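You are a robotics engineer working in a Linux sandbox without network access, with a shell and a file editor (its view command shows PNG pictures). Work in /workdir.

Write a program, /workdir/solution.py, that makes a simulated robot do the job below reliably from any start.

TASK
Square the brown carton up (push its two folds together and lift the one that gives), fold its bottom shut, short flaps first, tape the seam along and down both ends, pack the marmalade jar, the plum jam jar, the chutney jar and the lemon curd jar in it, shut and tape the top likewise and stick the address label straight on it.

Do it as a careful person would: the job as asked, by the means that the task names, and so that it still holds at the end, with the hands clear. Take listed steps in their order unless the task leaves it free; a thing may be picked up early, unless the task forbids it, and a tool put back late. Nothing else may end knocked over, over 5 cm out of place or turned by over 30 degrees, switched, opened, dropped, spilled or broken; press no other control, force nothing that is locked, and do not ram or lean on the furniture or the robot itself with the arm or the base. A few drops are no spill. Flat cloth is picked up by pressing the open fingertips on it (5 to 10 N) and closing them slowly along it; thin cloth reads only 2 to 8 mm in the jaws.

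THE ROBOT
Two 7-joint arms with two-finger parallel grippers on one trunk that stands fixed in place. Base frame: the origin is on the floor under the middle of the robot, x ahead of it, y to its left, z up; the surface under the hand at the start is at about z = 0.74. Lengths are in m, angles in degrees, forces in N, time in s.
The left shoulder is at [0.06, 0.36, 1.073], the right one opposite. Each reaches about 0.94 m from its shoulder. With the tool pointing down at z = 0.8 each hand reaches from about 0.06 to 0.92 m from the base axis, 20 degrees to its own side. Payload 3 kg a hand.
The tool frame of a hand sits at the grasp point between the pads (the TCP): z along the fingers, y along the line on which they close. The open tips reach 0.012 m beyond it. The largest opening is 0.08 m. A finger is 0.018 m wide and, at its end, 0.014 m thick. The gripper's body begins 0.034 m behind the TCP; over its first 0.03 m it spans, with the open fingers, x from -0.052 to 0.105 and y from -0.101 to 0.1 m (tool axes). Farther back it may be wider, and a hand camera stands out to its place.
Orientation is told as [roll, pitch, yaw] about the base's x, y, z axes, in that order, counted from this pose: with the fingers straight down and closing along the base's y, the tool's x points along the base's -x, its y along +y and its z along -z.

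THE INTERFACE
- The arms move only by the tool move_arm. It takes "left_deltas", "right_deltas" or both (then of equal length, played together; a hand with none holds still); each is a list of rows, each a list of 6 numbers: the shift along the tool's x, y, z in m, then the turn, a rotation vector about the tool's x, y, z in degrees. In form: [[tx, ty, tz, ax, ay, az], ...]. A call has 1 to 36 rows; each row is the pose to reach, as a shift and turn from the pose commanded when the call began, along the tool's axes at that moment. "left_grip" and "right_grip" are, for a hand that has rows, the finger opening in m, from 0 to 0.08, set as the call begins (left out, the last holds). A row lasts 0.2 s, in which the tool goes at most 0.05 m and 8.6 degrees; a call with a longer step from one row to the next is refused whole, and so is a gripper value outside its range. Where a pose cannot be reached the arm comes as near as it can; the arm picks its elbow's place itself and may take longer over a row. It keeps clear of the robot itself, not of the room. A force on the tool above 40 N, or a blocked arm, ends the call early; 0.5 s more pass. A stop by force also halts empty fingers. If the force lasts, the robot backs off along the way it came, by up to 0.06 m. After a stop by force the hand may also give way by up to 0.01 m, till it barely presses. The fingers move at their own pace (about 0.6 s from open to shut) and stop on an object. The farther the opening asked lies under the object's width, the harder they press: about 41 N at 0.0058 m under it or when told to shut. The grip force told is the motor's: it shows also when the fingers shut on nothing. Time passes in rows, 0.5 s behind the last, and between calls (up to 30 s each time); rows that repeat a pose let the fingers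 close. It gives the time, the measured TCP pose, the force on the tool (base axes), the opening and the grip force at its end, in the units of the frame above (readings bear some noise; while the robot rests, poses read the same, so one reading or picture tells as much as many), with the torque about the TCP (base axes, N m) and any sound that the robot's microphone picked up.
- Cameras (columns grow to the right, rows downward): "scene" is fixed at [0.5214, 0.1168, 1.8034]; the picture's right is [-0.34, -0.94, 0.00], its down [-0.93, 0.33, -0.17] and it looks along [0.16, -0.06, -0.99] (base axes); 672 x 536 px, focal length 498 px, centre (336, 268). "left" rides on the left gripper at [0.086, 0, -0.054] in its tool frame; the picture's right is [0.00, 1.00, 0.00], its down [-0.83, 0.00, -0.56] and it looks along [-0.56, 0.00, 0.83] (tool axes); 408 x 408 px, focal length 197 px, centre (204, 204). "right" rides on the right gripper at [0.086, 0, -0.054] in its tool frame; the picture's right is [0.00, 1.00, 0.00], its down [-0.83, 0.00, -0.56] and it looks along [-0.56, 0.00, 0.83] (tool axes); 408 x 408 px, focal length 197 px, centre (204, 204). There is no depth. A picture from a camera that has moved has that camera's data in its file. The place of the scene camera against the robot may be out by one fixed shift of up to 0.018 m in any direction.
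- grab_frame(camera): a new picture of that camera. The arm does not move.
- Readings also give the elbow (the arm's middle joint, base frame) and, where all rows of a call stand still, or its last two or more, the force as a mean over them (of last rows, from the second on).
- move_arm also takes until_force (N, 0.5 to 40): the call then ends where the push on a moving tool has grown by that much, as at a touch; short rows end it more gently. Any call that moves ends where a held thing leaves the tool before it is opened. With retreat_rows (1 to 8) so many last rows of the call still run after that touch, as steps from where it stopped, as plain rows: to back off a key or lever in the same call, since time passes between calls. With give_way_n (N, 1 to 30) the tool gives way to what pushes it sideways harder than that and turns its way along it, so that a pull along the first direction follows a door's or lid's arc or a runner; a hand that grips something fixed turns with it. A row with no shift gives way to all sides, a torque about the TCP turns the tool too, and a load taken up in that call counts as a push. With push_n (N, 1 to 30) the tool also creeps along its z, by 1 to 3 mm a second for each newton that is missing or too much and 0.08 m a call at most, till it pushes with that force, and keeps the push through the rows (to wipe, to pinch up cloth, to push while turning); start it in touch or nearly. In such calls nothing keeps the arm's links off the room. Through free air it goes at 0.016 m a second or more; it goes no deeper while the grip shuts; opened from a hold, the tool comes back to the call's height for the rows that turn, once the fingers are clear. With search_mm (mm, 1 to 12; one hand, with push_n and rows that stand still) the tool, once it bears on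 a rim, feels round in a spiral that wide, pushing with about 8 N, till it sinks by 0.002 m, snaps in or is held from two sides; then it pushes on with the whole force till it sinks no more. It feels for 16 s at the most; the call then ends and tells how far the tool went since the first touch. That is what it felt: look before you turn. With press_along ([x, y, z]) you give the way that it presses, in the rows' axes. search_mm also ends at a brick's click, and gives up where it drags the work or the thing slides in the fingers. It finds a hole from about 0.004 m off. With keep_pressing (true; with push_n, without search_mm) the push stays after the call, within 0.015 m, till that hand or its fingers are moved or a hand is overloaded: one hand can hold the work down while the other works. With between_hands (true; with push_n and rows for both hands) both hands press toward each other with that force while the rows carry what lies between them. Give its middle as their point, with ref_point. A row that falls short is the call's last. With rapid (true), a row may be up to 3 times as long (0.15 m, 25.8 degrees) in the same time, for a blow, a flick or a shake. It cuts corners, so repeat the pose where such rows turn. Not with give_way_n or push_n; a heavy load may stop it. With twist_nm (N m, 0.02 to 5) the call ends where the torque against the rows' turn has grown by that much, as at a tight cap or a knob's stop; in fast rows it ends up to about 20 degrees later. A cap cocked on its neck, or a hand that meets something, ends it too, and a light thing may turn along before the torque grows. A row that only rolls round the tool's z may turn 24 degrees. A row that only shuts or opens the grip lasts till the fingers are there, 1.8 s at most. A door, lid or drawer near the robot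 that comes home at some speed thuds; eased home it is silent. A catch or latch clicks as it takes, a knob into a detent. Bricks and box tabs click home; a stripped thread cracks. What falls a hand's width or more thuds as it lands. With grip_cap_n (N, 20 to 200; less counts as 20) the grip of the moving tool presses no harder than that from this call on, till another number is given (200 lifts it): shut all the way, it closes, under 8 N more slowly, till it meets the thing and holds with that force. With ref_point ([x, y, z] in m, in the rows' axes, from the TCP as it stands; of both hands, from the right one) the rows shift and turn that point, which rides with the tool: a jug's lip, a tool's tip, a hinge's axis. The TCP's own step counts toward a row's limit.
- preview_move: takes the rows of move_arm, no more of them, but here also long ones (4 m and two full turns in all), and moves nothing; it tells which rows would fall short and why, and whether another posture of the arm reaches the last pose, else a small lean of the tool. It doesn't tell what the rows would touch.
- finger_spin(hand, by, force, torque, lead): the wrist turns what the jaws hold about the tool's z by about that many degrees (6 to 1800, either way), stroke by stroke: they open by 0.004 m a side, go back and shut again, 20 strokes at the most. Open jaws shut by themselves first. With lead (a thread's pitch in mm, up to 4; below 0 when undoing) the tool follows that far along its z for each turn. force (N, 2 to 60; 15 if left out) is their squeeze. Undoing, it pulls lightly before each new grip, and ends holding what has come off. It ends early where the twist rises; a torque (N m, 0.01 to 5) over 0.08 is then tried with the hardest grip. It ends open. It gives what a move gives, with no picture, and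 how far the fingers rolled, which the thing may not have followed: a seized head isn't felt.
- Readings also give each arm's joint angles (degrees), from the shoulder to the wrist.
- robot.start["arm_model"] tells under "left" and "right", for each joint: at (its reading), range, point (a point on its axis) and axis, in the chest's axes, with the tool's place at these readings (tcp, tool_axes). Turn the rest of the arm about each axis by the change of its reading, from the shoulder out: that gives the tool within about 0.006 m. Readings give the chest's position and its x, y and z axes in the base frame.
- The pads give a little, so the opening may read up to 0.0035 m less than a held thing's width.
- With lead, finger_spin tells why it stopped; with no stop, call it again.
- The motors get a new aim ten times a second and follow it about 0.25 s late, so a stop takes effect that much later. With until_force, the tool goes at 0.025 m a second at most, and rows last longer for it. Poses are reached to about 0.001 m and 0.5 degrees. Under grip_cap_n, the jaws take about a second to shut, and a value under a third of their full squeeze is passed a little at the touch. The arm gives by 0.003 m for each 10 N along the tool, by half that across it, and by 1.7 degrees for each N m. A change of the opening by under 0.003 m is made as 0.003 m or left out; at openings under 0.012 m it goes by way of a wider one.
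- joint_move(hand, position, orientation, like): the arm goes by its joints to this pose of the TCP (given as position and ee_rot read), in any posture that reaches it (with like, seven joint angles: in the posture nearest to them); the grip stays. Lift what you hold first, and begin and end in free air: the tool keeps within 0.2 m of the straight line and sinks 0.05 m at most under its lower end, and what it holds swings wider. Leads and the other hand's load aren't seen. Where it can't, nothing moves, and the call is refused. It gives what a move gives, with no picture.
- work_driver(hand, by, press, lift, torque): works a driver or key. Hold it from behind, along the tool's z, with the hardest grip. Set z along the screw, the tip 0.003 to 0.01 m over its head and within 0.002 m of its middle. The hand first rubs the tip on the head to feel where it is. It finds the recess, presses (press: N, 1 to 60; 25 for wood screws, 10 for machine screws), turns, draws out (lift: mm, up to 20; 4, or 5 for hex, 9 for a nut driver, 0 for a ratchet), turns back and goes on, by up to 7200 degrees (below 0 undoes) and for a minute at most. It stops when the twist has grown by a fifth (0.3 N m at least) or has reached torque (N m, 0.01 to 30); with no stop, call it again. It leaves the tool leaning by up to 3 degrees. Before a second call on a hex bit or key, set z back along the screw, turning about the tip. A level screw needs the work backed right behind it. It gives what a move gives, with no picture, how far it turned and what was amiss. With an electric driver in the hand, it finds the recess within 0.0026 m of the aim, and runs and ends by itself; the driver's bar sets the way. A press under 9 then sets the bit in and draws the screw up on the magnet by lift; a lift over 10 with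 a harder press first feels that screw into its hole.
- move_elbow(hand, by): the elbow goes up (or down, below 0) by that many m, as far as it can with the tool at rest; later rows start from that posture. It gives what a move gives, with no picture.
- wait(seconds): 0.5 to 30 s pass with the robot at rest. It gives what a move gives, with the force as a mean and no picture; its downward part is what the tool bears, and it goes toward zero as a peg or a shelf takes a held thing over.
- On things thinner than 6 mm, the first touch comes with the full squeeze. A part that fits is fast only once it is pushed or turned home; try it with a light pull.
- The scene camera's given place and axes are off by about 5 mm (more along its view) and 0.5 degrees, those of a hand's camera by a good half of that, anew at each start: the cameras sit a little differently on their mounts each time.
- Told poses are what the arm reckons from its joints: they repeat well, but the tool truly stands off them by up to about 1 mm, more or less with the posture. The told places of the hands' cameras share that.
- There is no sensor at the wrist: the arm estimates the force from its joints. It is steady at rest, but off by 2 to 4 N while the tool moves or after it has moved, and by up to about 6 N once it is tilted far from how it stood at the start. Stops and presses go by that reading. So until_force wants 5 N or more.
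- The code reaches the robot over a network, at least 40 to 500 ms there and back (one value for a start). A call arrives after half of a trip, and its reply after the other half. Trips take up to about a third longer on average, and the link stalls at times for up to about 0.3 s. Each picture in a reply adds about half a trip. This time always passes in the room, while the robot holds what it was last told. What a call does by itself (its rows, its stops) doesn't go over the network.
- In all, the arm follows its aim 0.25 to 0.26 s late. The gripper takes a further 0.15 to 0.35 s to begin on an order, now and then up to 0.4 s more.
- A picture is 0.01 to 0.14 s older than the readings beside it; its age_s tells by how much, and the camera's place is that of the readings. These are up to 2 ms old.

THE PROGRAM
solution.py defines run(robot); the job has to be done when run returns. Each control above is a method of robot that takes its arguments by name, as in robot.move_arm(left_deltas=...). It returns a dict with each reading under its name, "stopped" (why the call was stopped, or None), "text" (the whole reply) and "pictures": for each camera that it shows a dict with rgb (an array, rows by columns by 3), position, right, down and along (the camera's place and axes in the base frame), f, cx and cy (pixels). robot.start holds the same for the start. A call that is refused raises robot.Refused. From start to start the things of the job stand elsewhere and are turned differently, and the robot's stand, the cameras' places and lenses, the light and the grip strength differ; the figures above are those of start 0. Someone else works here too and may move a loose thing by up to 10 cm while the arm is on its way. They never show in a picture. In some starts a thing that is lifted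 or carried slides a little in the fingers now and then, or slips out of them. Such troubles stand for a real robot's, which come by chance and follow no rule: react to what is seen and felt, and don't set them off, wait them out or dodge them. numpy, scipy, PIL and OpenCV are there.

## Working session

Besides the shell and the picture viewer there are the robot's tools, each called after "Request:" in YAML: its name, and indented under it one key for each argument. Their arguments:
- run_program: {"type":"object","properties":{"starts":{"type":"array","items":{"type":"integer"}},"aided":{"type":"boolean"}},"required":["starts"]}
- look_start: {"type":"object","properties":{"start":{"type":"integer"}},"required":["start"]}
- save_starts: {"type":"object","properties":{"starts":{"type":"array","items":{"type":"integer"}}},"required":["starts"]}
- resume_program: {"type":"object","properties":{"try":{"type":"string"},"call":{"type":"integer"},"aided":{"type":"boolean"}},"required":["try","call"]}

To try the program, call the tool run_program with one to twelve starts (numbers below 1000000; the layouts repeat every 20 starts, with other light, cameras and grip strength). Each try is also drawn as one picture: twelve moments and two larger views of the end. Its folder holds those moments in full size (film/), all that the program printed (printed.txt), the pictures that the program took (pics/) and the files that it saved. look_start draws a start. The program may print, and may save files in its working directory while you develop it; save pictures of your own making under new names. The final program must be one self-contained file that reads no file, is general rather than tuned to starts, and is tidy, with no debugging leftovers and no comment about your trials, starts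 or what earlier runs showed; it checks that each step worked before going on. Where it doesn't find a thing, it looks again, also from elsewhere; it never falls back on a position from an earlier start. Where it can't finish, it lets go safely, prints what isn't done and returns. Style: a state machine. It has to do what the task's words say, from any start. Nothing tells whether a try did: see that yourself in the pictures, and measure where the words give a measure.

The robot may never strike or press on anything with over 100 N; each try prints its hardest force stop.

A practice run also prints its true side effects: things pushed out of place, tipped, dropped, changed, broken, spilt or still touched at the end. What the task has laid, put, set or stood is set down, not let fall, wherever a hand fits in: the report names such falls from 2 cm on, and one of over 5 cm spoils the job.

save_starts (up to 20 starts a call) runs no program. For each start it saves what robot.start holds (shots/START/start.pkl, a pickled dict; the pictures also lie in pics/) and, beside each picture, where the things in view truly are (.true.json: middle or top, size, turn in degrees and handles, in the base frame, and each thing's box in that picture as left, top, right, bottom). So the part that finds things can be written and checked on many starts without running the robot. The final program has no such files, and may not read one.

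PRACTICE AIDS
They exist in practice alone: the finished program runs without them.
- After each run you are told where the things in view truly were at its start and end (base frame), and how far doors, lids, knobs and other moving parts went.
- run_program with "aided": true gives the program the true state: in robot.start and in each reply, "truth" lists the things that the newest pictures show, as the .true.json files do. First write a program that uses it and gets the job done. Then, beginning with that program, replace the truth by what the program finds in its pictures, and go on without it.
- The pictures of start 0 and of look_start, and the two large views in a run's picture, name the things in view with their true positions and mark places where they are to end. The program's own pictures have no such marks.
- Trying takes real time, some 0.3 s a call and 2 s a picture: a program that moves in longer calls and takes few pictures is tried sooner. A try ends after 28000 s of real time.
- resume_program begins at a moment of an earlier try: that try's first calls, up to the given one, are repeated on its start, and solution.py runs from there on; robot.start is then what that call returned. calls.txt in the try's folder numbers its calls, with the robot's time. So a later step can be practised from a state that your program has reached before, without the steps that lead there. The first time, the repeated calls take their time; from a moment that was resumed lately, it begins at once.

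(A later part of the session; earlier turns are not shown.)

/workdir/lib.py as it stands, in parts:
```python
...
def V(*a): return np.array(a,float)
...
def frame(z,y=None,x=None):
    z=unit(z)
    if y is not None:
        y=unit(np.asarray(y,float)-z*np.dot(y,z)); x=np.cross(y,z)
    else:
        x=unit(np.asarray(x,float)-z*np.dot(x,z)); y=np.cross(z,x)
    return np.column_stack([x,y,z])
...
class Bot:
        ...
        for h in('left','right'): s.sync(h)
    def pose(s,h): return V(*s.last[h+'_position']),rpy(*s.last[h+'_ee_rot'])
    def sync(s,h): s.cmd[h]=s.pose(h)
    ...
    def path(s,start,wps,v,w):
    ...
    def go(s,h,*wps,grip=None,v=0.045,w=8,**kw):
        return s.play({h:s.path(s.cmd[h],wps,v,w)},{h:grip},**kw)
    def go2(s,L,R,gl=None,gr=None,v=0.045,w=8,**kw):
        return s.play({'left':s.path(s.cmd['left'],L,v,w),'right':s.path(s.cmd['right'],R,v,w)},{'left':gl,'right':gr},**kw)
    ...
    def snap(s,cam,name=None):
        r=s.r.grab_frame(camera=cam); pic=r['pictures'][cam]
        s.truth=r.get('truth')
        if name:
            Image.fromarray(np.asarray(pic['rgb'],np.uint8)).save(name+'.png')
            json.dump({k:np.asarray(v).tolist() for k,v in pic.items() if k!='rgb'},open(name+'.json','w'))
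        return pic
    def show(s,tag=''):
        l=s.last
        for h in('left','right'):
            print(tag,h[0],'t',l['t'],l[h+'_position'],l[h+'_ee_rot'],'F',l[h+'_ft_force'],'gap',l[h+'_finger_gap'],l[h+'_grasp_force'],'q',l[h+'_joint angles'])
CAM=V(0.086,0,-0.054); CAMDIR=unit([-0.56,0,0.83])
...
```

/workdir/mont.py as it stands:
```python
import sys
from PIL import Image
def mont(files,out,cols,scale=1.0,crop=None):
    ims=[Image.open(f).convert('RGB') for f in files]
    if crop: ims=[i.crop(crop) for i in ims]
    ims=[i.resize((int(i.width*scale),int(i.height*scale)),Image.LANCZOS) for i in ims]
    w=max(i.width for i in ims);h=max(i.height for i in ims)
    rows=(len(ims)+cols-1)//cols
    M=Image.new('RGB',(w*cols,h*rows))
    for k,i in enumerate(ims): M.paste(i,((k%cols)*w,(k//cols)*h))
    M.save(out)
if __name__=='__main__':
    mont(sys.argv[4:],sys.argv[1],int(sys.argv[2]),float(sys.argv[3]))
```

Request:
run_program:
  starts: [6]

```text
start 6: the program ran to its end; ended at 32 s after 14 calls; force stops 0; side effects: none; picture: runs/003_start6/film.png
truly, at the start (base frame, m): marmalade jar middle [0.324, 0.146, 0.771], turned -102.0 degrees; brown carton inside top [0.37, -0.14, 0.818], turned -90.0 degrees; plum jam jar middle [0.324, 0.064, 0.771], turned -93.0 degrees; chutney jar middle [0.406, 0.146, 0.771], turned -84.0 degrees; lemon curd jar middle [0.406, 0.064, 0.771], turned -75.0 degrees; address label middle [0.539, 0.115, 0.815], turned -90.0 degrees; carton leaflet middle [0.76, -0.215, 0.873], turned -90.0 degrees; label feeder middle [0.565, 0.115, 0.777], turned -90.0 degrees; brown carton back top flap middle [0.504, -0.29, 0.751], turned to 0.0 degrees (shut 90.0, open 0.0); brown carton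 front top flap middle [0.504, -0.14, 0.742], turned to 0.0 degrees (shut 90.0, open 0.0); brown carton left top flap middle [0.5, -0.11, 0.748], turned to 0.0 degrees (shut 90.0, open 0.0); orange t-shirt middle [0.458, 0.514, 0.772], its own corners (two of the hem, then the upper outer ends) [[0.371, 0.507, 0.742], [0.444, 0.519, 0.741], [0.504, 0.416, 0.741], [0.4, 0.59, 0.741]], the middle of its top edge [0.546, 0.491, 0.742], 21% lying open; brown carton back wall middle [0.415, -0.29, 0.751], turned to 178.0 degrees (shut 90.0, open 0.0); brown carton left wall middle [0.415, -0.11, 0.748], turned to 2.0 degrees (shut 90.0, open 0.0); red tray middle [0.365, 0.105, 0.746], turned -90.0 degrees; red tape gun middle [0.44, -0.535, 0.769], turned 10.0 degrees
truly, at the end (base frame, m): marmalade jar middle [0.324, 0.146, 0.771], turned -102.0 degrees; brown carton inside top [0.37, -0.14, 0.818], turned -90.0 degrees; plum jam jar middle [0.324, 0.064, 0.771], turned -93.0 degrees; chutney jar middle [0.406, 0.146, 0.771], turned -84.0 degrees; lemon curd jar middle [0.406, 0.064, 0.771], turned -75.0 degrees; address label middle [0.539, 0.115, 0.815], turned -90.0 degrees; red tape gun middle [0.44, -0.535, 0.769], turned 10.0 degrees; brown carton right top flap middle [0.5, -0.32, 0.744], turned to -0.0 degrees (shut 90.0, open 0.0); brown carton back top flap middle [0.504, -0.29, 0.751], turned to 0.0 degrees (shut 90.0, open 0.0); brown carton right wall middle [0.415, -0.32, 0.744], turned to 2.0 degrees (shut 90.0, open 0.0); yellow tea towel middle [0.588, -0.787, 0.768], its own corners [[0.585, -0.83, 0.741], [0.556, -0.908, 0.741], [0.638, -0.792, 0.741], [0.634, -0.652, 0.741]], 19% lying open; brown carton back wall middle [0.415, -0.29, 0.751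], turned to 178.0 degrees (shut 90.0, open 0.0); brown carton right bottom flap middle [0.33, -0.32, 0.744], turned to -0.0 degrees (shut 90.0, open 0.0); carton leaflet middle [0.76, -0.215, 0.873], turned -90.0 degrees; label feeder middle [0.565, 0.115, 0.777], turned -90.0 degrees; brown carton back bottom flap middle [0.326, -0.29, 0.751], turned to 0.0 degrees (shut 90.0, open 0.0)
truly, parts that move: brown carton back top flap turns from 90 (shut) to 0 (open) degrees: 0 at the start, 0 to 0 on the way, 0 at the end; brown carton front top flap turns from 90 (shut) to 0 (open) degrees: 0 at the start, 0 to 0 on the way, 0 at the end; brown carton left top flap turns from 90 (shut) to 0 (open) degrees: 0 at the start, 0 to 0 on the way, 0 at the end; brown carton back wall turns from 90 (shut) to 0 (open) degrees: 178 at the start, 178 to 178 on the way, 178 at the end; brown carton left wall turns from 90 (shut) to 0 (open) degrees: 2 at the start, 2 to 2 on the way, 2 at the end; brown carton back bottom flap turns from 90 (shut) to 0 (open) degrees: 0 at the start, 0 to 0 on the way, 0 at the end; brown carton left bottom flap turns from 90 (shut) to 0 (open) degrees: 0 at the start, 0 to 0 on the way, 0 at the end; brown carton front bottom flap turns from 90 (shut) to 0 (open) degrees: 0 at the start, 0 to 0 on the way, 0 at the end
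[ 0.00000000e+00 -1.00000000e+00  1.51797278e-17]
 l t 6.3 [0.4506, 0.1497, 1.0997] [0.0, -56.0, -89.9] F [0.7, 0.7, 3.3] gap 0.0801 0.1 q [37.1, -25.5, -23.5, 148.4, 57.8, 54.7, -110.8]
 r t 6.3 [0.4495, -0.2005, 1.0296] [-0.1, 0.1, -0.2] F [0.8, -0.1, 1.0] gap 0.0 26.6 q [11.2, -19.3, 10.8, 145.4, 4.4, 53.8, 19.1]
 l t 9.9 [0.45, 0.1497, 1.1] [0.0, -56.0, -89.9] F [0.6, 0.5, 3.2] gap 0.0801 0.0 q [37.1, -25.6, -23.5, 148.5, 57.8, 54.6, -110.7]
 r t 9.9 [0.4501, -0.0703, 1.0296] [0.1, -0.1, 90.1] F [-0.4, 0.1, 0.1] gap 0.0 26.6 q [26.2, -7.8, 10.2, 133.9, 1.9, 53.8, -55.0]
 l t 13.4 [0.45, 0.1497, 1.1] [0.0, -56.0, -89.9] F [0.6, 0.5, 3.3] gap 0.0801 0.1 q [37.1, -25.6, -23.5, 148.5, 57.8, 54.6, -110.7]
 r t 13.4 [0.45, -0.0705, 1.0298] [0.1, -0.2, 89.9] F [-0.5, 0.2, -0.1] gap 0.0798 0.0 q [26.2, -7.9, 10.2, 134.0, 2.0, 53.8, -54.8]
real 68.80322694778442
```

```bash
cd /workdir; d=$(ls -d runs/* | tail -1); python3 mont.py v/a.png 3 1.6 $d/{h1,h2,h3,g1,g2,g3}.png
```

```text
(no output)
```

View /workdir/v/a.png

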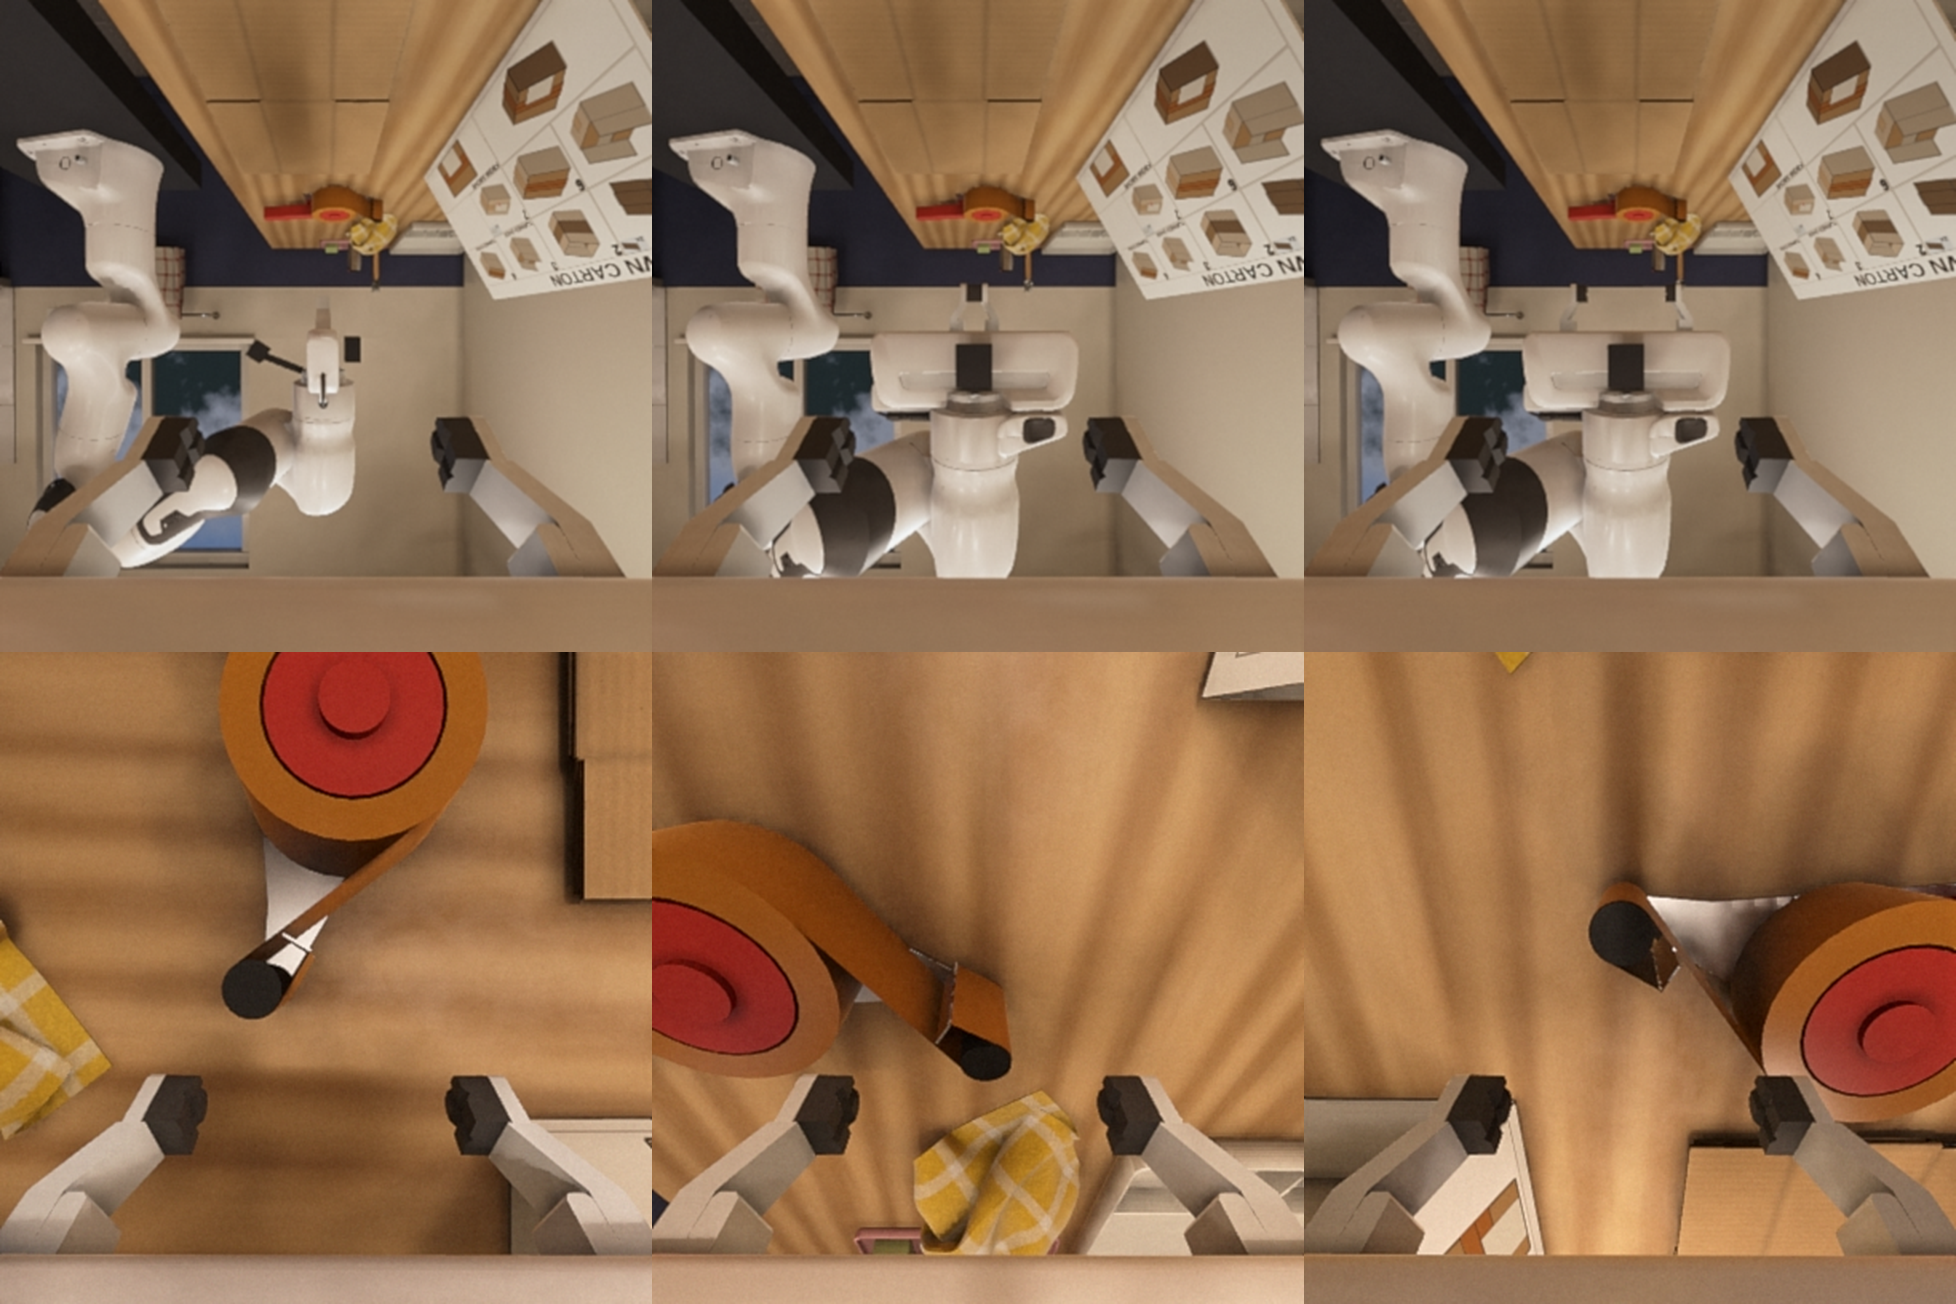

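```bash
cd /workdir; cat > cam.py <<'E'
import json,numpy as np,cv2
from PIL import Image
def load(name):
    d=json.load(open(name+'.json')); d={k:(np.array(v) if isinstance(v,list) else v) for k,v in d.items()}
    d['rgb']=np.array(Image.open(name+'.png').convert('RGB')); return d
def ray(p,u,v): return p['along']+p['right']*(u-p['cx'])/p['f']+p['down']*(v-p['cy'])/p['f']
def onz(p,u,v,z):
    r=ray(p,u,v); return p['position']+r*(z-p['position'][2])/r[2]
def proj(p,X):
    d=np.asarray(X)-p['position']; w=d@p['along']
    return np.stack([p['cx']+p['f']*(d@p['right'])/w,p['cy']+p['f']*(d@p['down'])/w],-1)
def ortho(p,o,ex,ey,xr,yr,res=0.0005,grid=0.01):
    xs=np.arange(xr[0],xr[1],res); ys=np.arange(yr[1],yr[0],-res)
    X=np.asarray(o)+xs[None,:,None]*np.asarray(ex)+ys[:,None,None]*np.asarray(ey)
    uv=proj(p,X).astype(np.float32)-0.5
    im=cv2.remap(p['rgb'],uv[...,0],uv[...,1],cv2.INTER_CUBIC)
    if grid:
        ov=im.copy()
        for x in np.arange(np.ceil(xr[0]/grid),xr[1]/grid):
            c=int(round((x*grid-xr[0])/res)); cv2.line(ov,(c,0),(c,im.shape[0]),(0,255,255) if x%5==0 else (255,255,255),1)
            if x%5==0: cv2.putText(im,'%d'%(x*grid*1000),(c+2,12),0,0.45,(0,0,255),1);cv2.putText(ov,'%d'%(x*grid*1000),(c+2,12),0,0.45,(0,0,255),1)
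        for y in np.arange(np.ceil(yr[0]/grid),yr[1]/grid):
            c=int(round((yr[1]-y*grid)/res)); cv2.line(ov,(0,c),(im.shape[1],c),(0,255,255) if y%5==0 else (255,255,255),1)
            if y%5==0: cv2.putText(im,'%d'%(y*grid*1000),(2,c-2),0,0.45,(0,0,255),1);cv2.putText(ov,'%d'%(y*grid*1000),(2,c-2),0,0.45,(0,0,255),1)
        im=cv2.addWeighted(im,0.65,ov,0.35,0)
    return im
def save(ims,out,vertical=False):
    if not isinstance(ims,list): ims=[ims]
    if vertical:
        w=max(i.shape[1] for i in ims); M=np.vstack([np.pad(i,((0,4),(0,w-i.shape[1]),(0,0))) for i in ims])
    else:
        h=max(i.shape[0] for i in ims); M=np.hstack([np.pad(i,((0,h-i.shape[0]),(0,4),(0,0))) for i in ims])
    Image.fromarray(M).save(out)
E
python3 - <<'E'
from cam import *
a=np.radians(10); ex=np.array([np.cos(a),np.sin(a),0]); ey=np.array([-np.sin(a),np.cos(a),0])
g=load('runs/002_start6/gun1'); g1=load('runs/003_start6/g1')
A=ortho(g,[0.44,-0.535,0.795],ex,ey,(-0.17,0.17),(-0.08,0.08),0.0004)
B=ortho(g1,[0.44,-0.535,0.795],ex,ey,(0.06,0.17),(-0.08,0.03),0.000275)
h1=load('runs/003_start6/h1');h3=load('runs/003_start6/h2')
C=ortho(h1,[0.45,-0.2,1.03],[-1,0,0],[0,0,1],(-0.1,0.15),(-0.03,0.28),0.0006)
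D=ortho(h3,[0.45,-0.07,1.03],[-1,0,0],[0,0,1],(-0.12,0.12),(-0.03,0.28),0.0006)
E=ortho(h3,[0.45,-0.07,1.03],[-1,0,0],[0,0,1],(-0.04,0.04),(-0.03,0.07),0.0002)
save([A,B],'v/1.png'); save([C,D,E],'v/2.png')
save([np.array(Image.open('v/1.png')),np.array(Image.open('v/2.png'))],'v/a.png',True)
E
```

```text
(no output)
```

View /workdir/v/a.png

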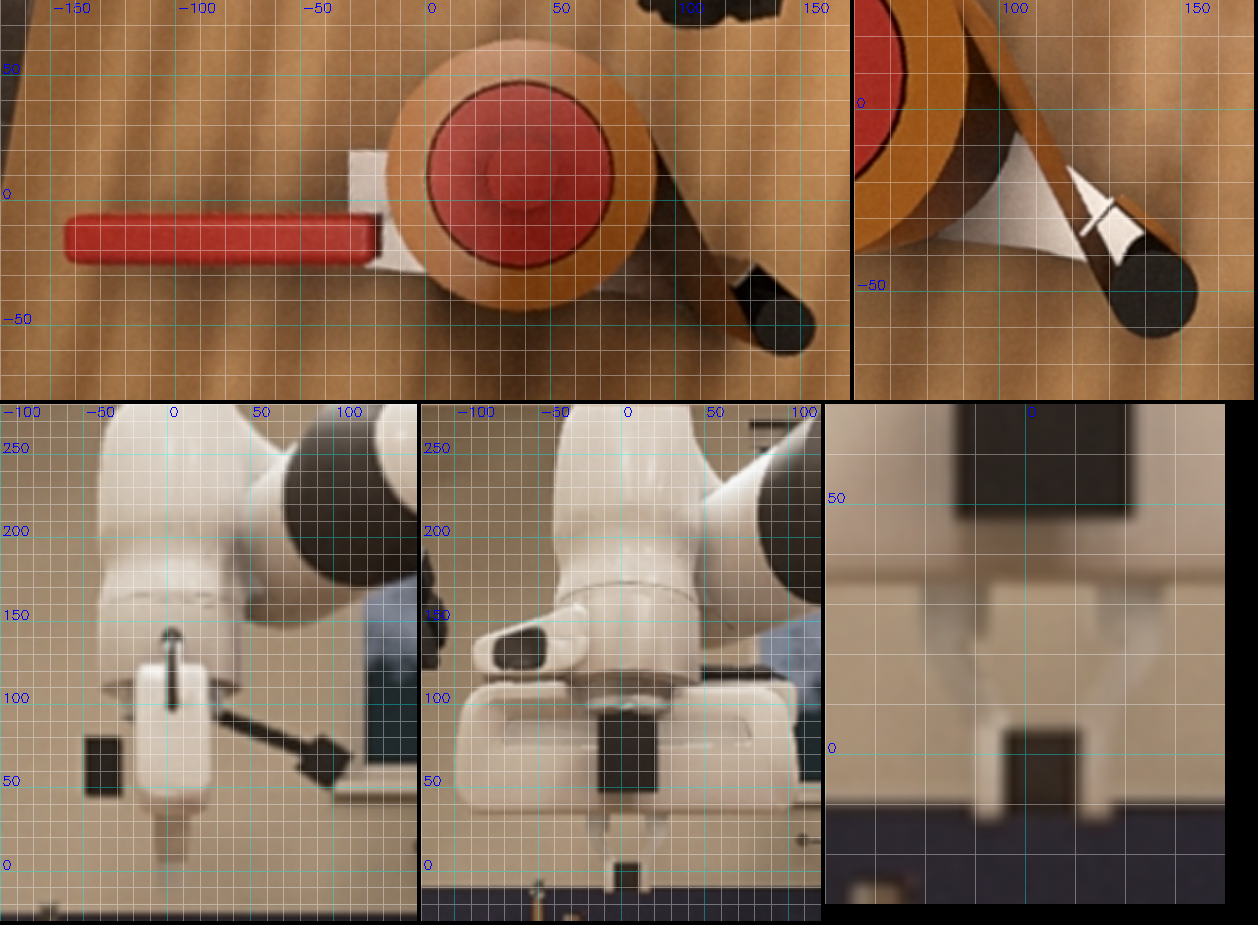

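```bash
cd /workdir
cat >> lib.py <<'E'
UP=V(0,0,1)
def tr(b,cams=('scene',),name=None):
    T={}
    for c in cams:
        b.snap(c,name and name+('' if c=='scene' else '_'+c))
        for t in b.truth or []: T[t['name']]=t
    return T
def brief(T,tag=''):
    s=tag
    if 'brown carton' in T: t=T['brown carton']; s+=f" C{t['centre']} yaw{t['yaw']} tilt{t['tilt']}"
    if 'brown carton inside' in T: t=T['brown carton inside']; s+=f" in{t['top']} {t['yaw']}"
    for n,t in sorted(T.items()):
        if 'now' in t: s+=' '+''.join(w[0] if w!='back' else 'k' for w in n.split()[2:])+':%.0f'%t['now']
    print(s)
def carton0(T):
    t=T['brown carton inside']; a=math.radians(t['yaw']); u=V(math.cos(a),math.sin(a),0); w=np.cross(UP,u)
    o=V(*t['top'])+0.045*w; o[2]=0.74
    return o,u,w
E
cat > solution.py <<'E'
import sys,os,time
sys.path.insert(0,'/workdir')
from lib import *
def run(robot):
    b=Bot(robot)
    T={t['name']:t for t in robot.start['truth']}
    o,u,w=carton0(T)
    RL=frame(z=-UP,x=-u); RR=frame(z=-UP+0.2*-u,x=-u)
    A=o-0.105*u; B=o+0.105*u
    hl=A-0.016*u+UP*0.0135; hr=B+(0.15+0.02)*u+UP*0.015
    b.go2([(hl+UP*0.15,RL),(hl+UP*.02,RL)],[(hr+UP*0.15,RR),(hr+UP*.02,RR)],0,0)
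    b.go2([(hl,RL)],[(hr,RR)],v=0.01); b.show('down')
    b.go('left',(hl+0.004*u,RL),v=0.004)
    b.go('right',(hr-0.02*u,RR),v=0.004,until_force=6); b.show('touch')
    brief(tr(b),'touch')
    p=b.cmd['right'][0]; r=(p-B)@u; z0=p[2]-0.74; print(r,z0)
    def arc(a): a=math.radians(a); return B+u*(r-0.15+0.15*math.cos(a))+UP*(z0+0.15*math.sin(a)),RR
    for a0,a1 in((0,10),(10,30),(30,48)):
        b.go('right',*[arc(a) for a in np.linspace(a0,a1,6)[1:]],v=0.01); b.show(a1); brief(tr(b,name='a%d'%a1),str(a1))
    b.go('left',(hl-0.02*u,RL),(hl-0.05*u+UP*0.05,RL),(hl-0.12*u+UP*0.2,RL),v=0.02); b.show('rel'); brief(tr(b,name='rel'),'rel')
    for a0,a1 in((48,70),(70,90),(90,110),(110,60)):
        b.go('right',*[arc(a) for a in np.linspace(a0,a1,6)[1:]],v=0.015); b.show(a1); brief(tr(b,name='a%d'%a1),str(a1))
E
```

```text
(no output)
```

Request:
run_program:
  starts: [5]
  aided: true

```text
start 5: the program ran to its end; ended at 25 s after 21 calls; force stops 0; side effects: none; picture: runs/004_start5/film.png
truly, at the start (base frame, m): brown carton middle [0.498, -0.186, 0.742], turned -77.0 degrees; marmalade jar middle [0.458, 0.146, 0.771], turned -103.0 degrees; brown carton inside top [0.454, -0.196, 0.818], turned -77.0 degrees; plum jam jar middle [0.456, 0.064, 0.771], turned -94.0 degrees; chutney jar middle [0.54, 0.145, 0.771], turned -85.0 degrees; lemon curd jar middle [0.538, 0.063, 0.771], turned -76.0 degrees; address label middle [0.644, 0.118, 0.815], turned -87.0 degrees; brown carton back top flap middle [0.617, -0.312, 0.751], turned to 0.0 degrees (shut 90.0, open 0.0); carton leaflet middle [0.861, -0.288, 0.873], turned -82.0 degrees; brown carton right top flap middle [0.62, -0.343, 0.744], turned to -0.0 degrees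 (shut 90.0, open 0.0); brown carton back wall middle [0.531, -0.332, 0.751], turned to 178.0 degrees (shut 90.0, open 0.0); label feeder middle [0.67, 0.12, 0.777], turned -87.0 degrees; brown carton front top flap middle [0.584, -0.166, 0.742], turned to 0.0 degrees (shut 90.0, open 0.0); brown carton right wall middle [0.538, -0.362, 0.744], turned to 2.0 degrees (shut 90.0, open 0.0); brown carton left top flap middle [0.574, -0.138, 0.748], turned to 0.0 degrees (shut 90.0, open 0.0); brown carton left wall middle [0.491, -0.156, 0.748], turned to 2.0 degrees (shut 90.0, open 0.0)
truly, at the end (base frame, m): brown carton middle [0.498, -0.186, 0.742], turned -77.0 degrees; marmalade jar middle [0.458, 0.146, 0.771], turned -103.0 degrees; brown carton inside top [0.454, -0.196, 0.818], turned -77.0 degrees; plum jam jar middle [0.456, 0.064, 0.771], turned -94.0 degrees; chutney jar middle [0.54, 0.145, 0.771], turned -85.0 degrees; lemon curd jar middle [0.538, 0.063, 0.771], turned -76.0 degrees; address label middle [0.644, 0.118, 0.815], turned -87.0 degrees; brown carton right wall middle [0.538, -0.362, 0.744], turned to 2.0 degrees (shut 90.0, open 0.0); brown carton back wall middle [0.531, -0.332, 0.751], turned to 178.0 degrees (shut 90.0, open 0.0); brown carton right top flap middle [0.62, -0.343, 0.744], turned to -0.0 degrees (shut 90.0, open 0.0); brown carton right bottom flap middle [0.455, -0.38, 0.744], turned to -0.0 degrees (shut 90.0, open 0.0); brown carton back top flap middle [0.617, -0.312, 0.751], turned to 0.0 degrees (shut 90.0, open 0.0); brown carton back bottom flap middle [0.444, -0.352, 0.751], turned to 0.0 degrees (shut 90.0, open 0.0); red tape gun middle [0.54, -0.53, 0.769], turned 2.0 degrees; red tray middle [0.498, 0.105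, 0.746], turned -91.0 degrees; brown carton front top flap middle [0.584, -0.166, 0.742], turned to 0.0 degrees (shut 90.0, open 0.0)
truly, parts that move: brown carton back top flap turns from 90 (shut) to 0 (open) degrees: 0 at the start, 0 to 0 on the way, 0 at the end; brown carton right top flap turns from 90 (shut) to 0 (open) degrees: -0 at the start, -0 to -0 on the way, -0 at the end; brown carton back wall turns from 90 (shut) to 0 (open) degrees: 178 at the start, 178 to 178 on the way, 178 at the end; brown carton front top flap turns from 90 (shut) to 0 (open) degrees: 0 at the start, 0 to 0 on the way, 0 at the end; brown carton right wall turns from 90 (shut) to 0 (open) degrees: 2 at the start, 2 to 2 on the way, 2 at the end; brown carton left top flap turns from 90 (shut) to 0 (open) degrees: 0 at the start, 0 to 0 on the way, 0 at the end; brown carton left wall turns from 90 (shut) to 0 (open) degrees: 2 at the start, 2 to 2 on the way, 2 at the end; brown carton left bottom flap turns from 90 (shut) to 0 (open) degrees: 0 at the start, 0 to 0 on the way, 0 at the end
.0 20.7 q [-4.0, 18.2, -6.0, 133.1, 22.0, 35.4, 48.2]
30 C[0.498, -0.186, 0.742] yaw-77.0 tilt0 in[0.454, -0.196, 0.818] -77.0 ktf:0 kw:178 fbf:0 ftf:0 lbf:0 ltf:0 lw:2 rbf:-0
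48 l t 12.7 [0.4721, -0.0725, 0.7534] [-0.1, 0.0, -77.0] F [-0.2, 0.6, -0.7] gap 0.0 21.0 q [30.2, 40.5, 15.2, 113.6, -20.8, 28.5, -16.7]
48 r t 12.7 [0.549, -0.4066, 0.8741] [0.1, 11.5, -76.7] F [-0.6, -2.9, 0.4] gap 0.0 21.4 q [-1.4, 11.6, -6.0, 135.8, 19.6, 38.3, 53.4]
48 C[0.498, -0.186, 0.742] yaw-77.0 tilt0 in[0.454, -0.196, 0.818] -77.0 kw:178 fbf:0 ftf:0 lbf:0 ltf:0 lw:2 rtf:-0 rw:2
rel l t 16.4 [0.4445, 0.0489, 0.9535] [-0.1, -0.1, -77.0] F [-1.1, -0.2, -1.3] gap 0.0 21.1 q [13.7, 0.8, 25.3, 136.8, -0.3, 42.5, -37.8]
rel r t 16.4 [0.5491, -0.4069, 0.8739] [0.1, 11.6, -76.7] F [-0.6, -2.4, 0.0] gap 0.0 21.2 q [-1.5, 11.7, -6.0, 135.7, 19.7, 38.4, 53.3]
rel C[0.498, -0.186, 0.742] yaw-77.0 tilt0 in[0.454, -0.196, 0.818] -77.0 kbf:0 ktf:0 kw:178 ftf:0 rbf:-0 rtf:-0 rw:2
70 l t 18.3 [0.4441, 0.0482, 0.9537] [-0.1, 0.0, -77.0] F [-1.1, -0.2, -1.0] gap 0.0 21.0 q [13.8, 0.8, 25.3, 136.7, -0.4, 42.6, -37.6]
70 r t 18.3 [0.5376, -0.3589, 0.9038] [0.1, 11.5, -76.7] F [-0.5, -1.1, 0.0] gap 0.0 20.7 q [1.9, 5.5, -4.1, 138.9, 18.1, 40.0, 60.2]
70 C[0.498, -0.186, 0.742] yaw-77.0 tilt0 in[0.454, -0.196, 0.818] -77.0 kbf:0 ktf:0 kw:178 ftf:0 rbf:-0 rtf:-0 rw:2
90 l t 20.2 [0.4441, 0.0483, 0.9537] [-0.1, 0.0, -77.0] F [-1.1, -0.6, -0.6] gap 0.0 21.5 q [13.8, 0.8, 25.3, 136.7, -0.4, 42.6, -37.6]
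90 r t 20.2 [0.526, -0.3091, 0.9128] [0.1, 11.5, -76.8] F [-1.6, -0.7, 0.4] gap 0.0 21.0 q [5.2, 2.6, -1.3, 141.3, 18.2, 39.3, 66.1]
90 C[0.498, -0.186, 0.742] yaw-77.0 tilt0 in[0.454, -0.196, 0.818] -77.0 kbf:0 ktf:0 kw:178 ftf:0 lw:2 rbf:-0 rtf:-0 rw:2
110 l t 22.2 [0.4441, 0.0482, 0.9537] [-0.1, 0.0, -77.0] F [-1.2, -0.5, -0.6] gap 0.0 21.4 q [13.8, 0.8, 25.3, 136.7, -0.4, 42.6, -37.6]
110 r t 22.2 [0.5144, -0.2589, 0.9041] [0.1, 11.5, -76.7] F [-1.2, -1.4, 0.1] gap 0.0 20.8 q [8.5, 3.0, 1.9, 142.9, 19.5, 36.2, 71.1]
110 C[0.498, -0.186, 0.742] yaw-77.0 tilt0 kbf:0 ktf:0 kw:178 fbf:0 ftf:0 lbf:0 ltf:0 lw:2 rtf:-0 rw:2
60 l t 25.1 [0.444, 0.0484, 0.9538] [-0.1, 0.0, -77.0] F [-1.0, -0.4, -0.8] gap 0.0 21.5 q [13.8, 0.8, 25.3, 136.8, -0.4, 42.6, -37.6]
60 r t 25.1 [0.5431, -0.382, 0.8923] [0.1, 11.6, -76.7] F [-2.8, -0.3, 0.4] gap 0.0 20.8 q [0.3, 8.0, -5.1, 137.5, 18.7, 39.5, 56.9]
60 C[0.498, -0.186, 0.742] yaw-77.0 tilt0 in[0.454, -0.196, 0.818] -77.0 kbf:0 ktf:0 kw:178 ftf:0 rbf:-0 rtf:-0 rw:2
```

```bash
cd /workdir; d=$(ls -d runs/* | tail -1); python3 mont.py v/a.png 3 0.8 $d/{a10,a48,rel,a70,a110,a60}.png
```

```text
(no output)
```

View /workdir/v/a.png

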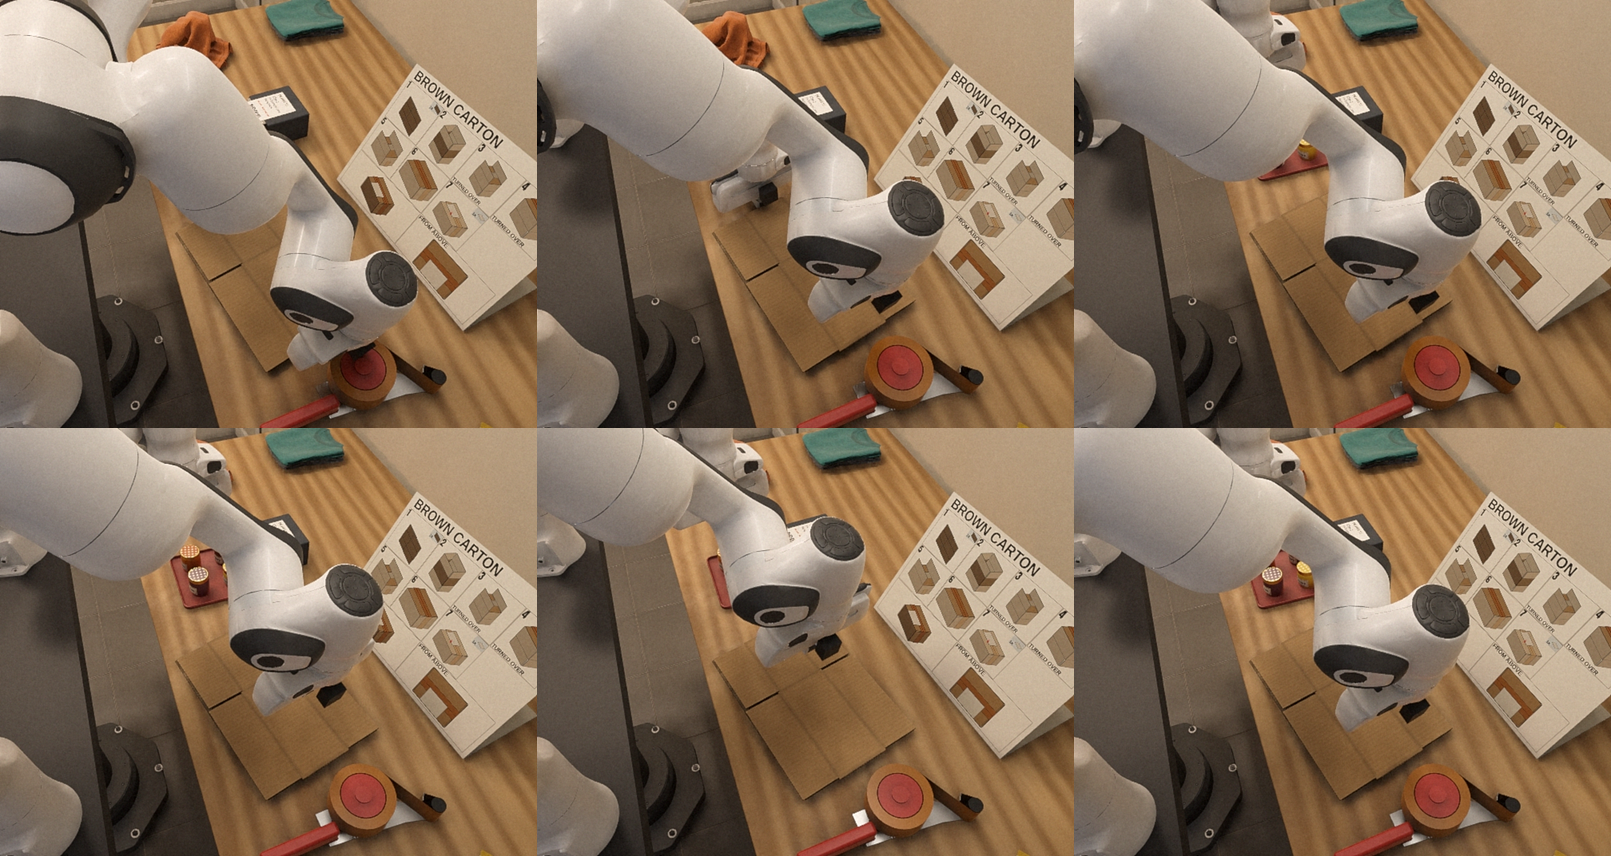

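```bash
cd /workdir; d=$(ls -d runs/* | tail -1); head -14 $d/printed.txt | cut -c1-220
```

```text
  off right 0.0077 1.3
down l t 4.3 [0.4707, -0.068, 0.7542] [0.0, 0.0, -77.0] F [0.4, -0.4, -0.4] gap 0.0 20.8 q [29.9, 40.1, 15.2, 114.4, -20.8, 28.1, -16.8]
down r t 4.3 [0.561, -0.4542, 0.7626] [0.1, 10.0, -77.2] F [-6.5, 1.9, 20.6] gap 0.0 21.1 q [-6.4, 30.0, -4.3, 129.1, 25.7, 27.2, 43.4]
STOP stopped in row 2 (right hand): the force on the tool changed by as much as was asked; the commanded pose now lies on the row's line, as far along as the tool got
touch l t 6.1 [0.472, -0.0724, 0.7535] [-0.1, 0.0, -77.0] F [-0.2, 0.7, -0.7] gap 0.0 21.5 q [30.2, 40.5, 15.2, 113.6, -20.8, 28.5, -16.7]
touch r t 6.1 [0.561, -0.4544, 0.7625] [0.1, 9.5, -77.3] F [-1.7, -0.3, 0.5] gap 0.0 21.2 q [-6.0, 29.8, -4.6, 129.4, 25.4, 26.7, 43.9]
touch C[0.498, -0.186, 0.742] yaw-77.0 tilt0 kbf:0 ktf:0 kw:178 fbf:0 ftf:0 lbf:0 ltf:0 lw:2
0.1708469875552984 0.022499999999999964
10 l t 7.8 [0.4721, -0.0725, 0.7534] [-0.1, 0.0, -77.0] F [-0.2, 0.7, -0.6] gap 0.0 21.0 q [30.2, 40.5, 15.2, 113.6, -20.8, 28.5, -16.7]
10 r t 7.8 [0.5594, -0.4526, 0.7879] [0.1, 11.6, -76.8] F [-0.7, -1.1, 0.5] gap 0.0 21.2 q [-6.7, 26.0, -4.7, 130.1, 25.0, 31.1, 43.5]
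10 C[0.498, -0.186, 0.742] yaw-77.0 tilt0 kbf:0 ktf:0 kw:178 fbf:0 ftf:0 lbf:0 ltf:0 lw:2 rbf:-0
30 l t 10.8 [0.472, -0.0725, 0.7535] [-0.1, 0.0, -77.0] F [-0.4, 0.5, -0.7] gap 0.0 20.9 q [30.2, 40.5, 15.2, 113.6, -20.8, 28.5, -16.7]
30 r t 10.8 [0.5554, -0.4351, 0.8366] [0.1, 11.5, -76.7] F [-1.0, -1.4, -0.7] gap 0.0 20.7 q [-4.0, 18.2, -6.0, 133.1, 22.0, 35.4, 48.2]
30 C[0.498, -0.186, 0.742] yaw-77.0 tilt0 in[0.454, -0.196, 0.818] -77.0 ktf:0 kw:178 fbf:0 ftf:0 lbf:0 ltf:0 lw:2 rbf:-0
```

```bash
cd /workdir; sed -i 's/RR=frame(z=-UP+0.2\*-u,x=-u)/RR=frame(z=-UP+0.08*u,x=-u)/; s/hr=B+(0.15+0.02)\*u+UP\*0.015/hr=B+(0.15+0.016)*u+UP*0.0138/' solution.py; python3 - <<'E'
s=open('/workdir/lib.py').read()
s=s.replace("""            print(tag,h[0],'t',l['t'],l[h+'_position'],l[h+'_ee_rot'],'F',l[h+'_ft_force'],'gap',l[h+'_finger_gap'],l[h+'_grasp_force'],'q',l[h+'_joint angles'])""",
"""            if h[0] in which: print(tag,h[0],l['t'],[round(x,3) for x in l[h+'_position']],'F',l[h+'_ft_force'],'g',l[h+'_finger_gap'],*(['q',[round(x) for x in l[h+'_joint angles']]] if q else []))""").replace("def show(s,tag=''):","def show(s,tag='',which='lr',q=False):")
open('/workdir/lib.py','w').write(s)
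E
```

```text
(no output)
```

Request:
run_program:
  starts: [5]
  aided: true

```text
start 5: the program ran to its end; ended at 27 s after 21 calls; force stops 0; side effects: none; picture: runs/005_start5/film.png
truly, at the start (base frame, m): brown carton middle [0.498, -0.186, 0.742], turned -77.0 degrees; marmalade jar middle [0.458, 0.146, 0.771], turned -103.0 degrees; brown carton inside top [0.454, -0.196, 0.818], turned -77.0 degrees; plum jam jar middle [0.456, 0.064, 0.771], turned -94.0 degrees; chutney jar middle [0.54, 0.145, 0.771], turned -85.0 degrees; lemon curd jar middle [0.538, 0.063, 0.771], turned -76.0 degrees; address label middle [0.644, 0.118, 0.815], turned -87.0 degrees; brown carton back top flap middle [0.617, -0.312, 0.751], turned to 0.0 degrees (shut 90.0, open 0.0); carton leaflet middle [0.861, -0.288, 0.873], turned -82.0 degrees; brown carton right top flap middle [0.62, -0.343, 0.744], turned to -0.0 degrees (shut 90.0, open 0.0); brown carton back wall middle [0.531, -0.332, 0.751], turned to 178.0 degrees (shut 90.0, open 0.0); label feeder middle [0.67, 0.12, 0.777], turned -87.0 degrees; brown carton front top flap middle [0.584, -0.166, 0.742], turned to 0.0 degrees (shut 90.0, open 0.0); brown carton right wall middle [0.538, -0.362, 0.744], turned to 2.0 degrees (shut 90.0, open 0.0); brown carton left top flap middle [0.574, -0.138, 0.748], turned to 0.0 degrees (shut 90.0, open 0.0); brown carton left wall middle [0.491, -0.156, 0.748], turned to 2.0 degrees (shut 90.0, open 0.0)
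truly, at the end (base frame, m): brown carton middle [0.497, -0.182, 0.742], turned -77.0 degrees; marmalade jar middle [0.458, 0.146, 0.771], turned -103.0 degrees; plum jam jar middle [0.456, 0.064, 0.771], turned -94.0 degrees; chutney jar middle [0.54, 0.145, 0.771], turned -85.0 degrees; lemon curd jar middle [0.538, 0.063, 0.771], turned -76.0 degrees; address label middle [0.644, 0.118, 0.815], turned -87.0 degrees; brown carton back wall middle [0.53, -0.328, 0.751], turned to 178.0 degrees (shut 90.0, open 0.0); brown carton right wall middle [0.537, -0.358, 0.744], turned to 2.0 degrees (shut 90.0, open 0.0); brown carton right top flap middle [0.62, -0.339, 0.744], turned to -0.0 degrees (shut 90.0, open 0.0); brown carton right bottom flap middle [0.454, -0.377, 0.744], turned to -0.0 degrees (shut 90.0, open 0.0); brown carton back top flap middle [0.617, -0.308, 0.751], turned to 0.0 degrees (shut 90.0, open 0.0); brown carton back bottom flap middle [0.444, -0.348, 0.751], turned to 0.0 degrees (shut 90.0, open 0.0); red tape gun middle [0.54, -0.528, 0.769], turned 3.0 degrees; red tray middle [0.498, 0.105, 0.746], turned -91.0 degrees; brown carton front top flap middle [0.583, -0.162, 0.742], turned to 0.0 degrees (shut 90.0, open 0.0); brown carton front bottom flap middle [0.41, -0.202, 0.742], turned to 0.0 degrees (shut 90.0, open 0.0)
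truly, parts that move: brown carton back top flap turns from 90 (shut) to 0 (open) degrees: 0 at the start, 0 to 0 on the way, 0 at the end; brown carton right top flap turns from 90 (shut) to 0 (open) degrees: -0 at the start, -0 to -0 on the way, -0 at the end; brown carton back wall turns from 90 (shut) to 0 (open) degrees: 178 at the start, 178 to 178 on the way, 178 at the end; brown carton front top flap turns from 90 (shut) to 0 (open) degrees: 0 at the start, 0 to 0 on the way, 0 at the end; brown carton right wall turns from 90 (shut) to 0 (open) degrees: 2 at the start, 2 to 2 on the way, 2 at the end; brown carton left top flap turns from 90 (shut) to 0 (open) degrees: 0 at the start, 0 to 0 on the way, 0 at the end; brown carton left wall turns from 90 (shut) to 0 (open) degrees: 2 at the start, 2 to 2 on the way, 2 at the end; brown carton left bottom flap turns from 90 (shut) to 0 (open) degrees: 0 at the start, 0 to 0 on the way, 0 at the end
down l 5.7 [0.471, -0.068, 0.754] F [-0.9, 0.2, 0.0] g 0.0
down r 5.7 [0.559, -0.45, 0.754] F [-1.0, -0.2, -0.5] g 0.0
STOP stopped in row 5 (right hand): the force on the tool changed by as much as was asked; the commanded pose now lies on the row's line, as far along as the tool got
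touch l 8.0 [0.471, -0.071, 0.754] F [-1.2, 1.2, -0.1] g 0.0
touch r 8.0 [0.557, -0.439, 0.754] F [-0.1, -1.0, 0.8] g 0.0
touch C[0.497, -0.182, 0.742] yaw-77.0 tilt0 kbf:0 ktf:0 kw:178 fbf:0 ftf:0 lbf:0 ltf:0 lw:2
0.1548519039184927 0.014100000000000001
10 l 9.7 [0.471, -0.071, 0.754] F [-1.0, 0.0, -0.3] g 0.0
10 r 9.7 [0.555, -0.437, 0.779] F [-0.7, -0.1, 0.0] g 0.0
10 C[0.497, -0.182, 0.742] yaw-77.0 tilt0 kbf:0 ktf:0 kw:178 fbf:0 ftf:0 lbf:0 ltf:0 lw:2 rbf:-0
30 l 12.6 [0.471, -0.071, 0.754] F [-1.1, 0.0, -0.3] g 0.0
30 r 12.6 [0.551, -0.42, 0.829] F [-0.5, -1.6, -0.3] g 0.0
30 C[0.497, -0.182, 0.742] yaw-77.0 tilt0 ktf:0 kw:178 fbf:0 ftf:0 lbf:0 ltf:0 lw:2 rbf:-0 rw:2
48 l 14.5 [0.471, -0.071, 0.754] F [-1.3, -0.4, -0.2] g 0.0
48 r 14.5 [0.544, -0.391, 0.866] F [-1.0, -0.3, 0.3] g 0.0
48 C[0.497, -0.182, 0.742] yaw-77.0 tilt0 kbf:0 kw:178 fbf:0 ftf:0 lbf:0 ltf:0 lw:2 rbf:-0 rtf:-0 rw:2
rel l 18.3 [0.443, 0.05, 0.954] F [0.1, -0.4, -1.2] g 0.0
rel r 18.3 [0.545, -0.391, 0.865] F [-0.8, -0.6, 0.4] g 0.0
rel C[0.497, -0.182, 0.742] yaw-77.0 tilt0 kbf:0 ktf:0 kw:178 fbf:0 ftf:0 rbf:-0 rtf:-0 rw:2
70 l 20.2 [0.444, 0.05, 0.954] F [0.2, -0.5, -1.1] g 0.0
70 r 20.2 [0.534, -0.344, 0.896] F [-1.3, -0.4, -0.1] g 0.0
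70 C[0.497, -0.182, 0.742] yaw-77.0 tilt0 kbf:0 ktf:0 kw:178 fbf:0 ftf:0 rbf:-0 rtf:-0 rw:2
90 l 22.1 [0.443, 0.05, 0.954] F [0.1, -0.4, -1.0] g 0.0
90 r 22.1 [0.522, -0.293, 0.904] F [-1.6, -0.8, -0.3] g 0.0
90 C[0.497, -0.182, 0.742] yaw-77.0 tilt0 kbf:0 ktf:0 kw:178 fbf:0 ftf:0 lw:2 rbf:-0 rtf:-0 rw:2
110 l 24.0 [0.443, 0.05, 0.954] F [0.1, -0.3, -1.1] g 0.0
110 r 24.0 [0.511, -0.243, 0.896] F [-1.1, -0.6, -1.1] g 0.0
110 C[0.497, -0.182, 0.742] yaw-77.0 tilt0 in[0.453, -0.192, 0.818] -77.0 kbf:0 ktf:0 kw:178 fbf:0 ftf:0 lbf:0 ltf:0 lw:2 rw:2
60 l 27.0 [0.443, 0.05, 0.954] F [0.7, -0.5, -1.1] g 0.0
60 r 27.0 [0.539, -0.367, 0.884] F [-0.5, -0.4, 0.8] g 0.0
60 C[0.497, -0.182, 0.742] yaw-77.0 tilt0 kbf:0 ktf:0 kw:178 fbf:0 ftf:0 rbf:-0 rtf:-0 rw:2
```

```bash
cd /workdir; d=$(ls -d runs/* | tail -1); head -9 $d/printed.txt; python3 mont.py v/a.png 3 0.7 $d/{a10,a48,rel,a70,a110,a60}.png
```

```text
down l 5.7 [0.471, -0.068, 0.754] F [-0.9, 0.2, 0.0] g 0.0
down r 5.7 [0.559, -0.45, 0.754] F [-1.0, -0.2, -0.5] g 0.0
STOP stopped in row 5 (right hand): the force on the tool changed by as much as was asked; the commanded pose now lies on the row's line, as far along as the tool got
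touch l 8.0 [0.471, -0.071, 0.754] F [-1.2, 1.2, -0.1] g 0.0
touch r 8.0 [0.557, -0.439, 0.754] F [-0.1, -1.0, 0.8] g 0.0
touch C[0.497, -0.182, 0.742] yaw-77.0 tilt0 kbf:0 ktf:0 kw:178 fbf:0 ftf:0 lbf:0 ltf:0 lw:2
0.1548519039184927 0.014100000000000001
10 l 9.7 [0.471, -0.071, 0.754] F [-1.0, 0.0, -0.3] g 0.0
10 r 9.7 [0.555, -0.437, 0.779] F [-0.7, -0.1, 0.0] g 0.0
```

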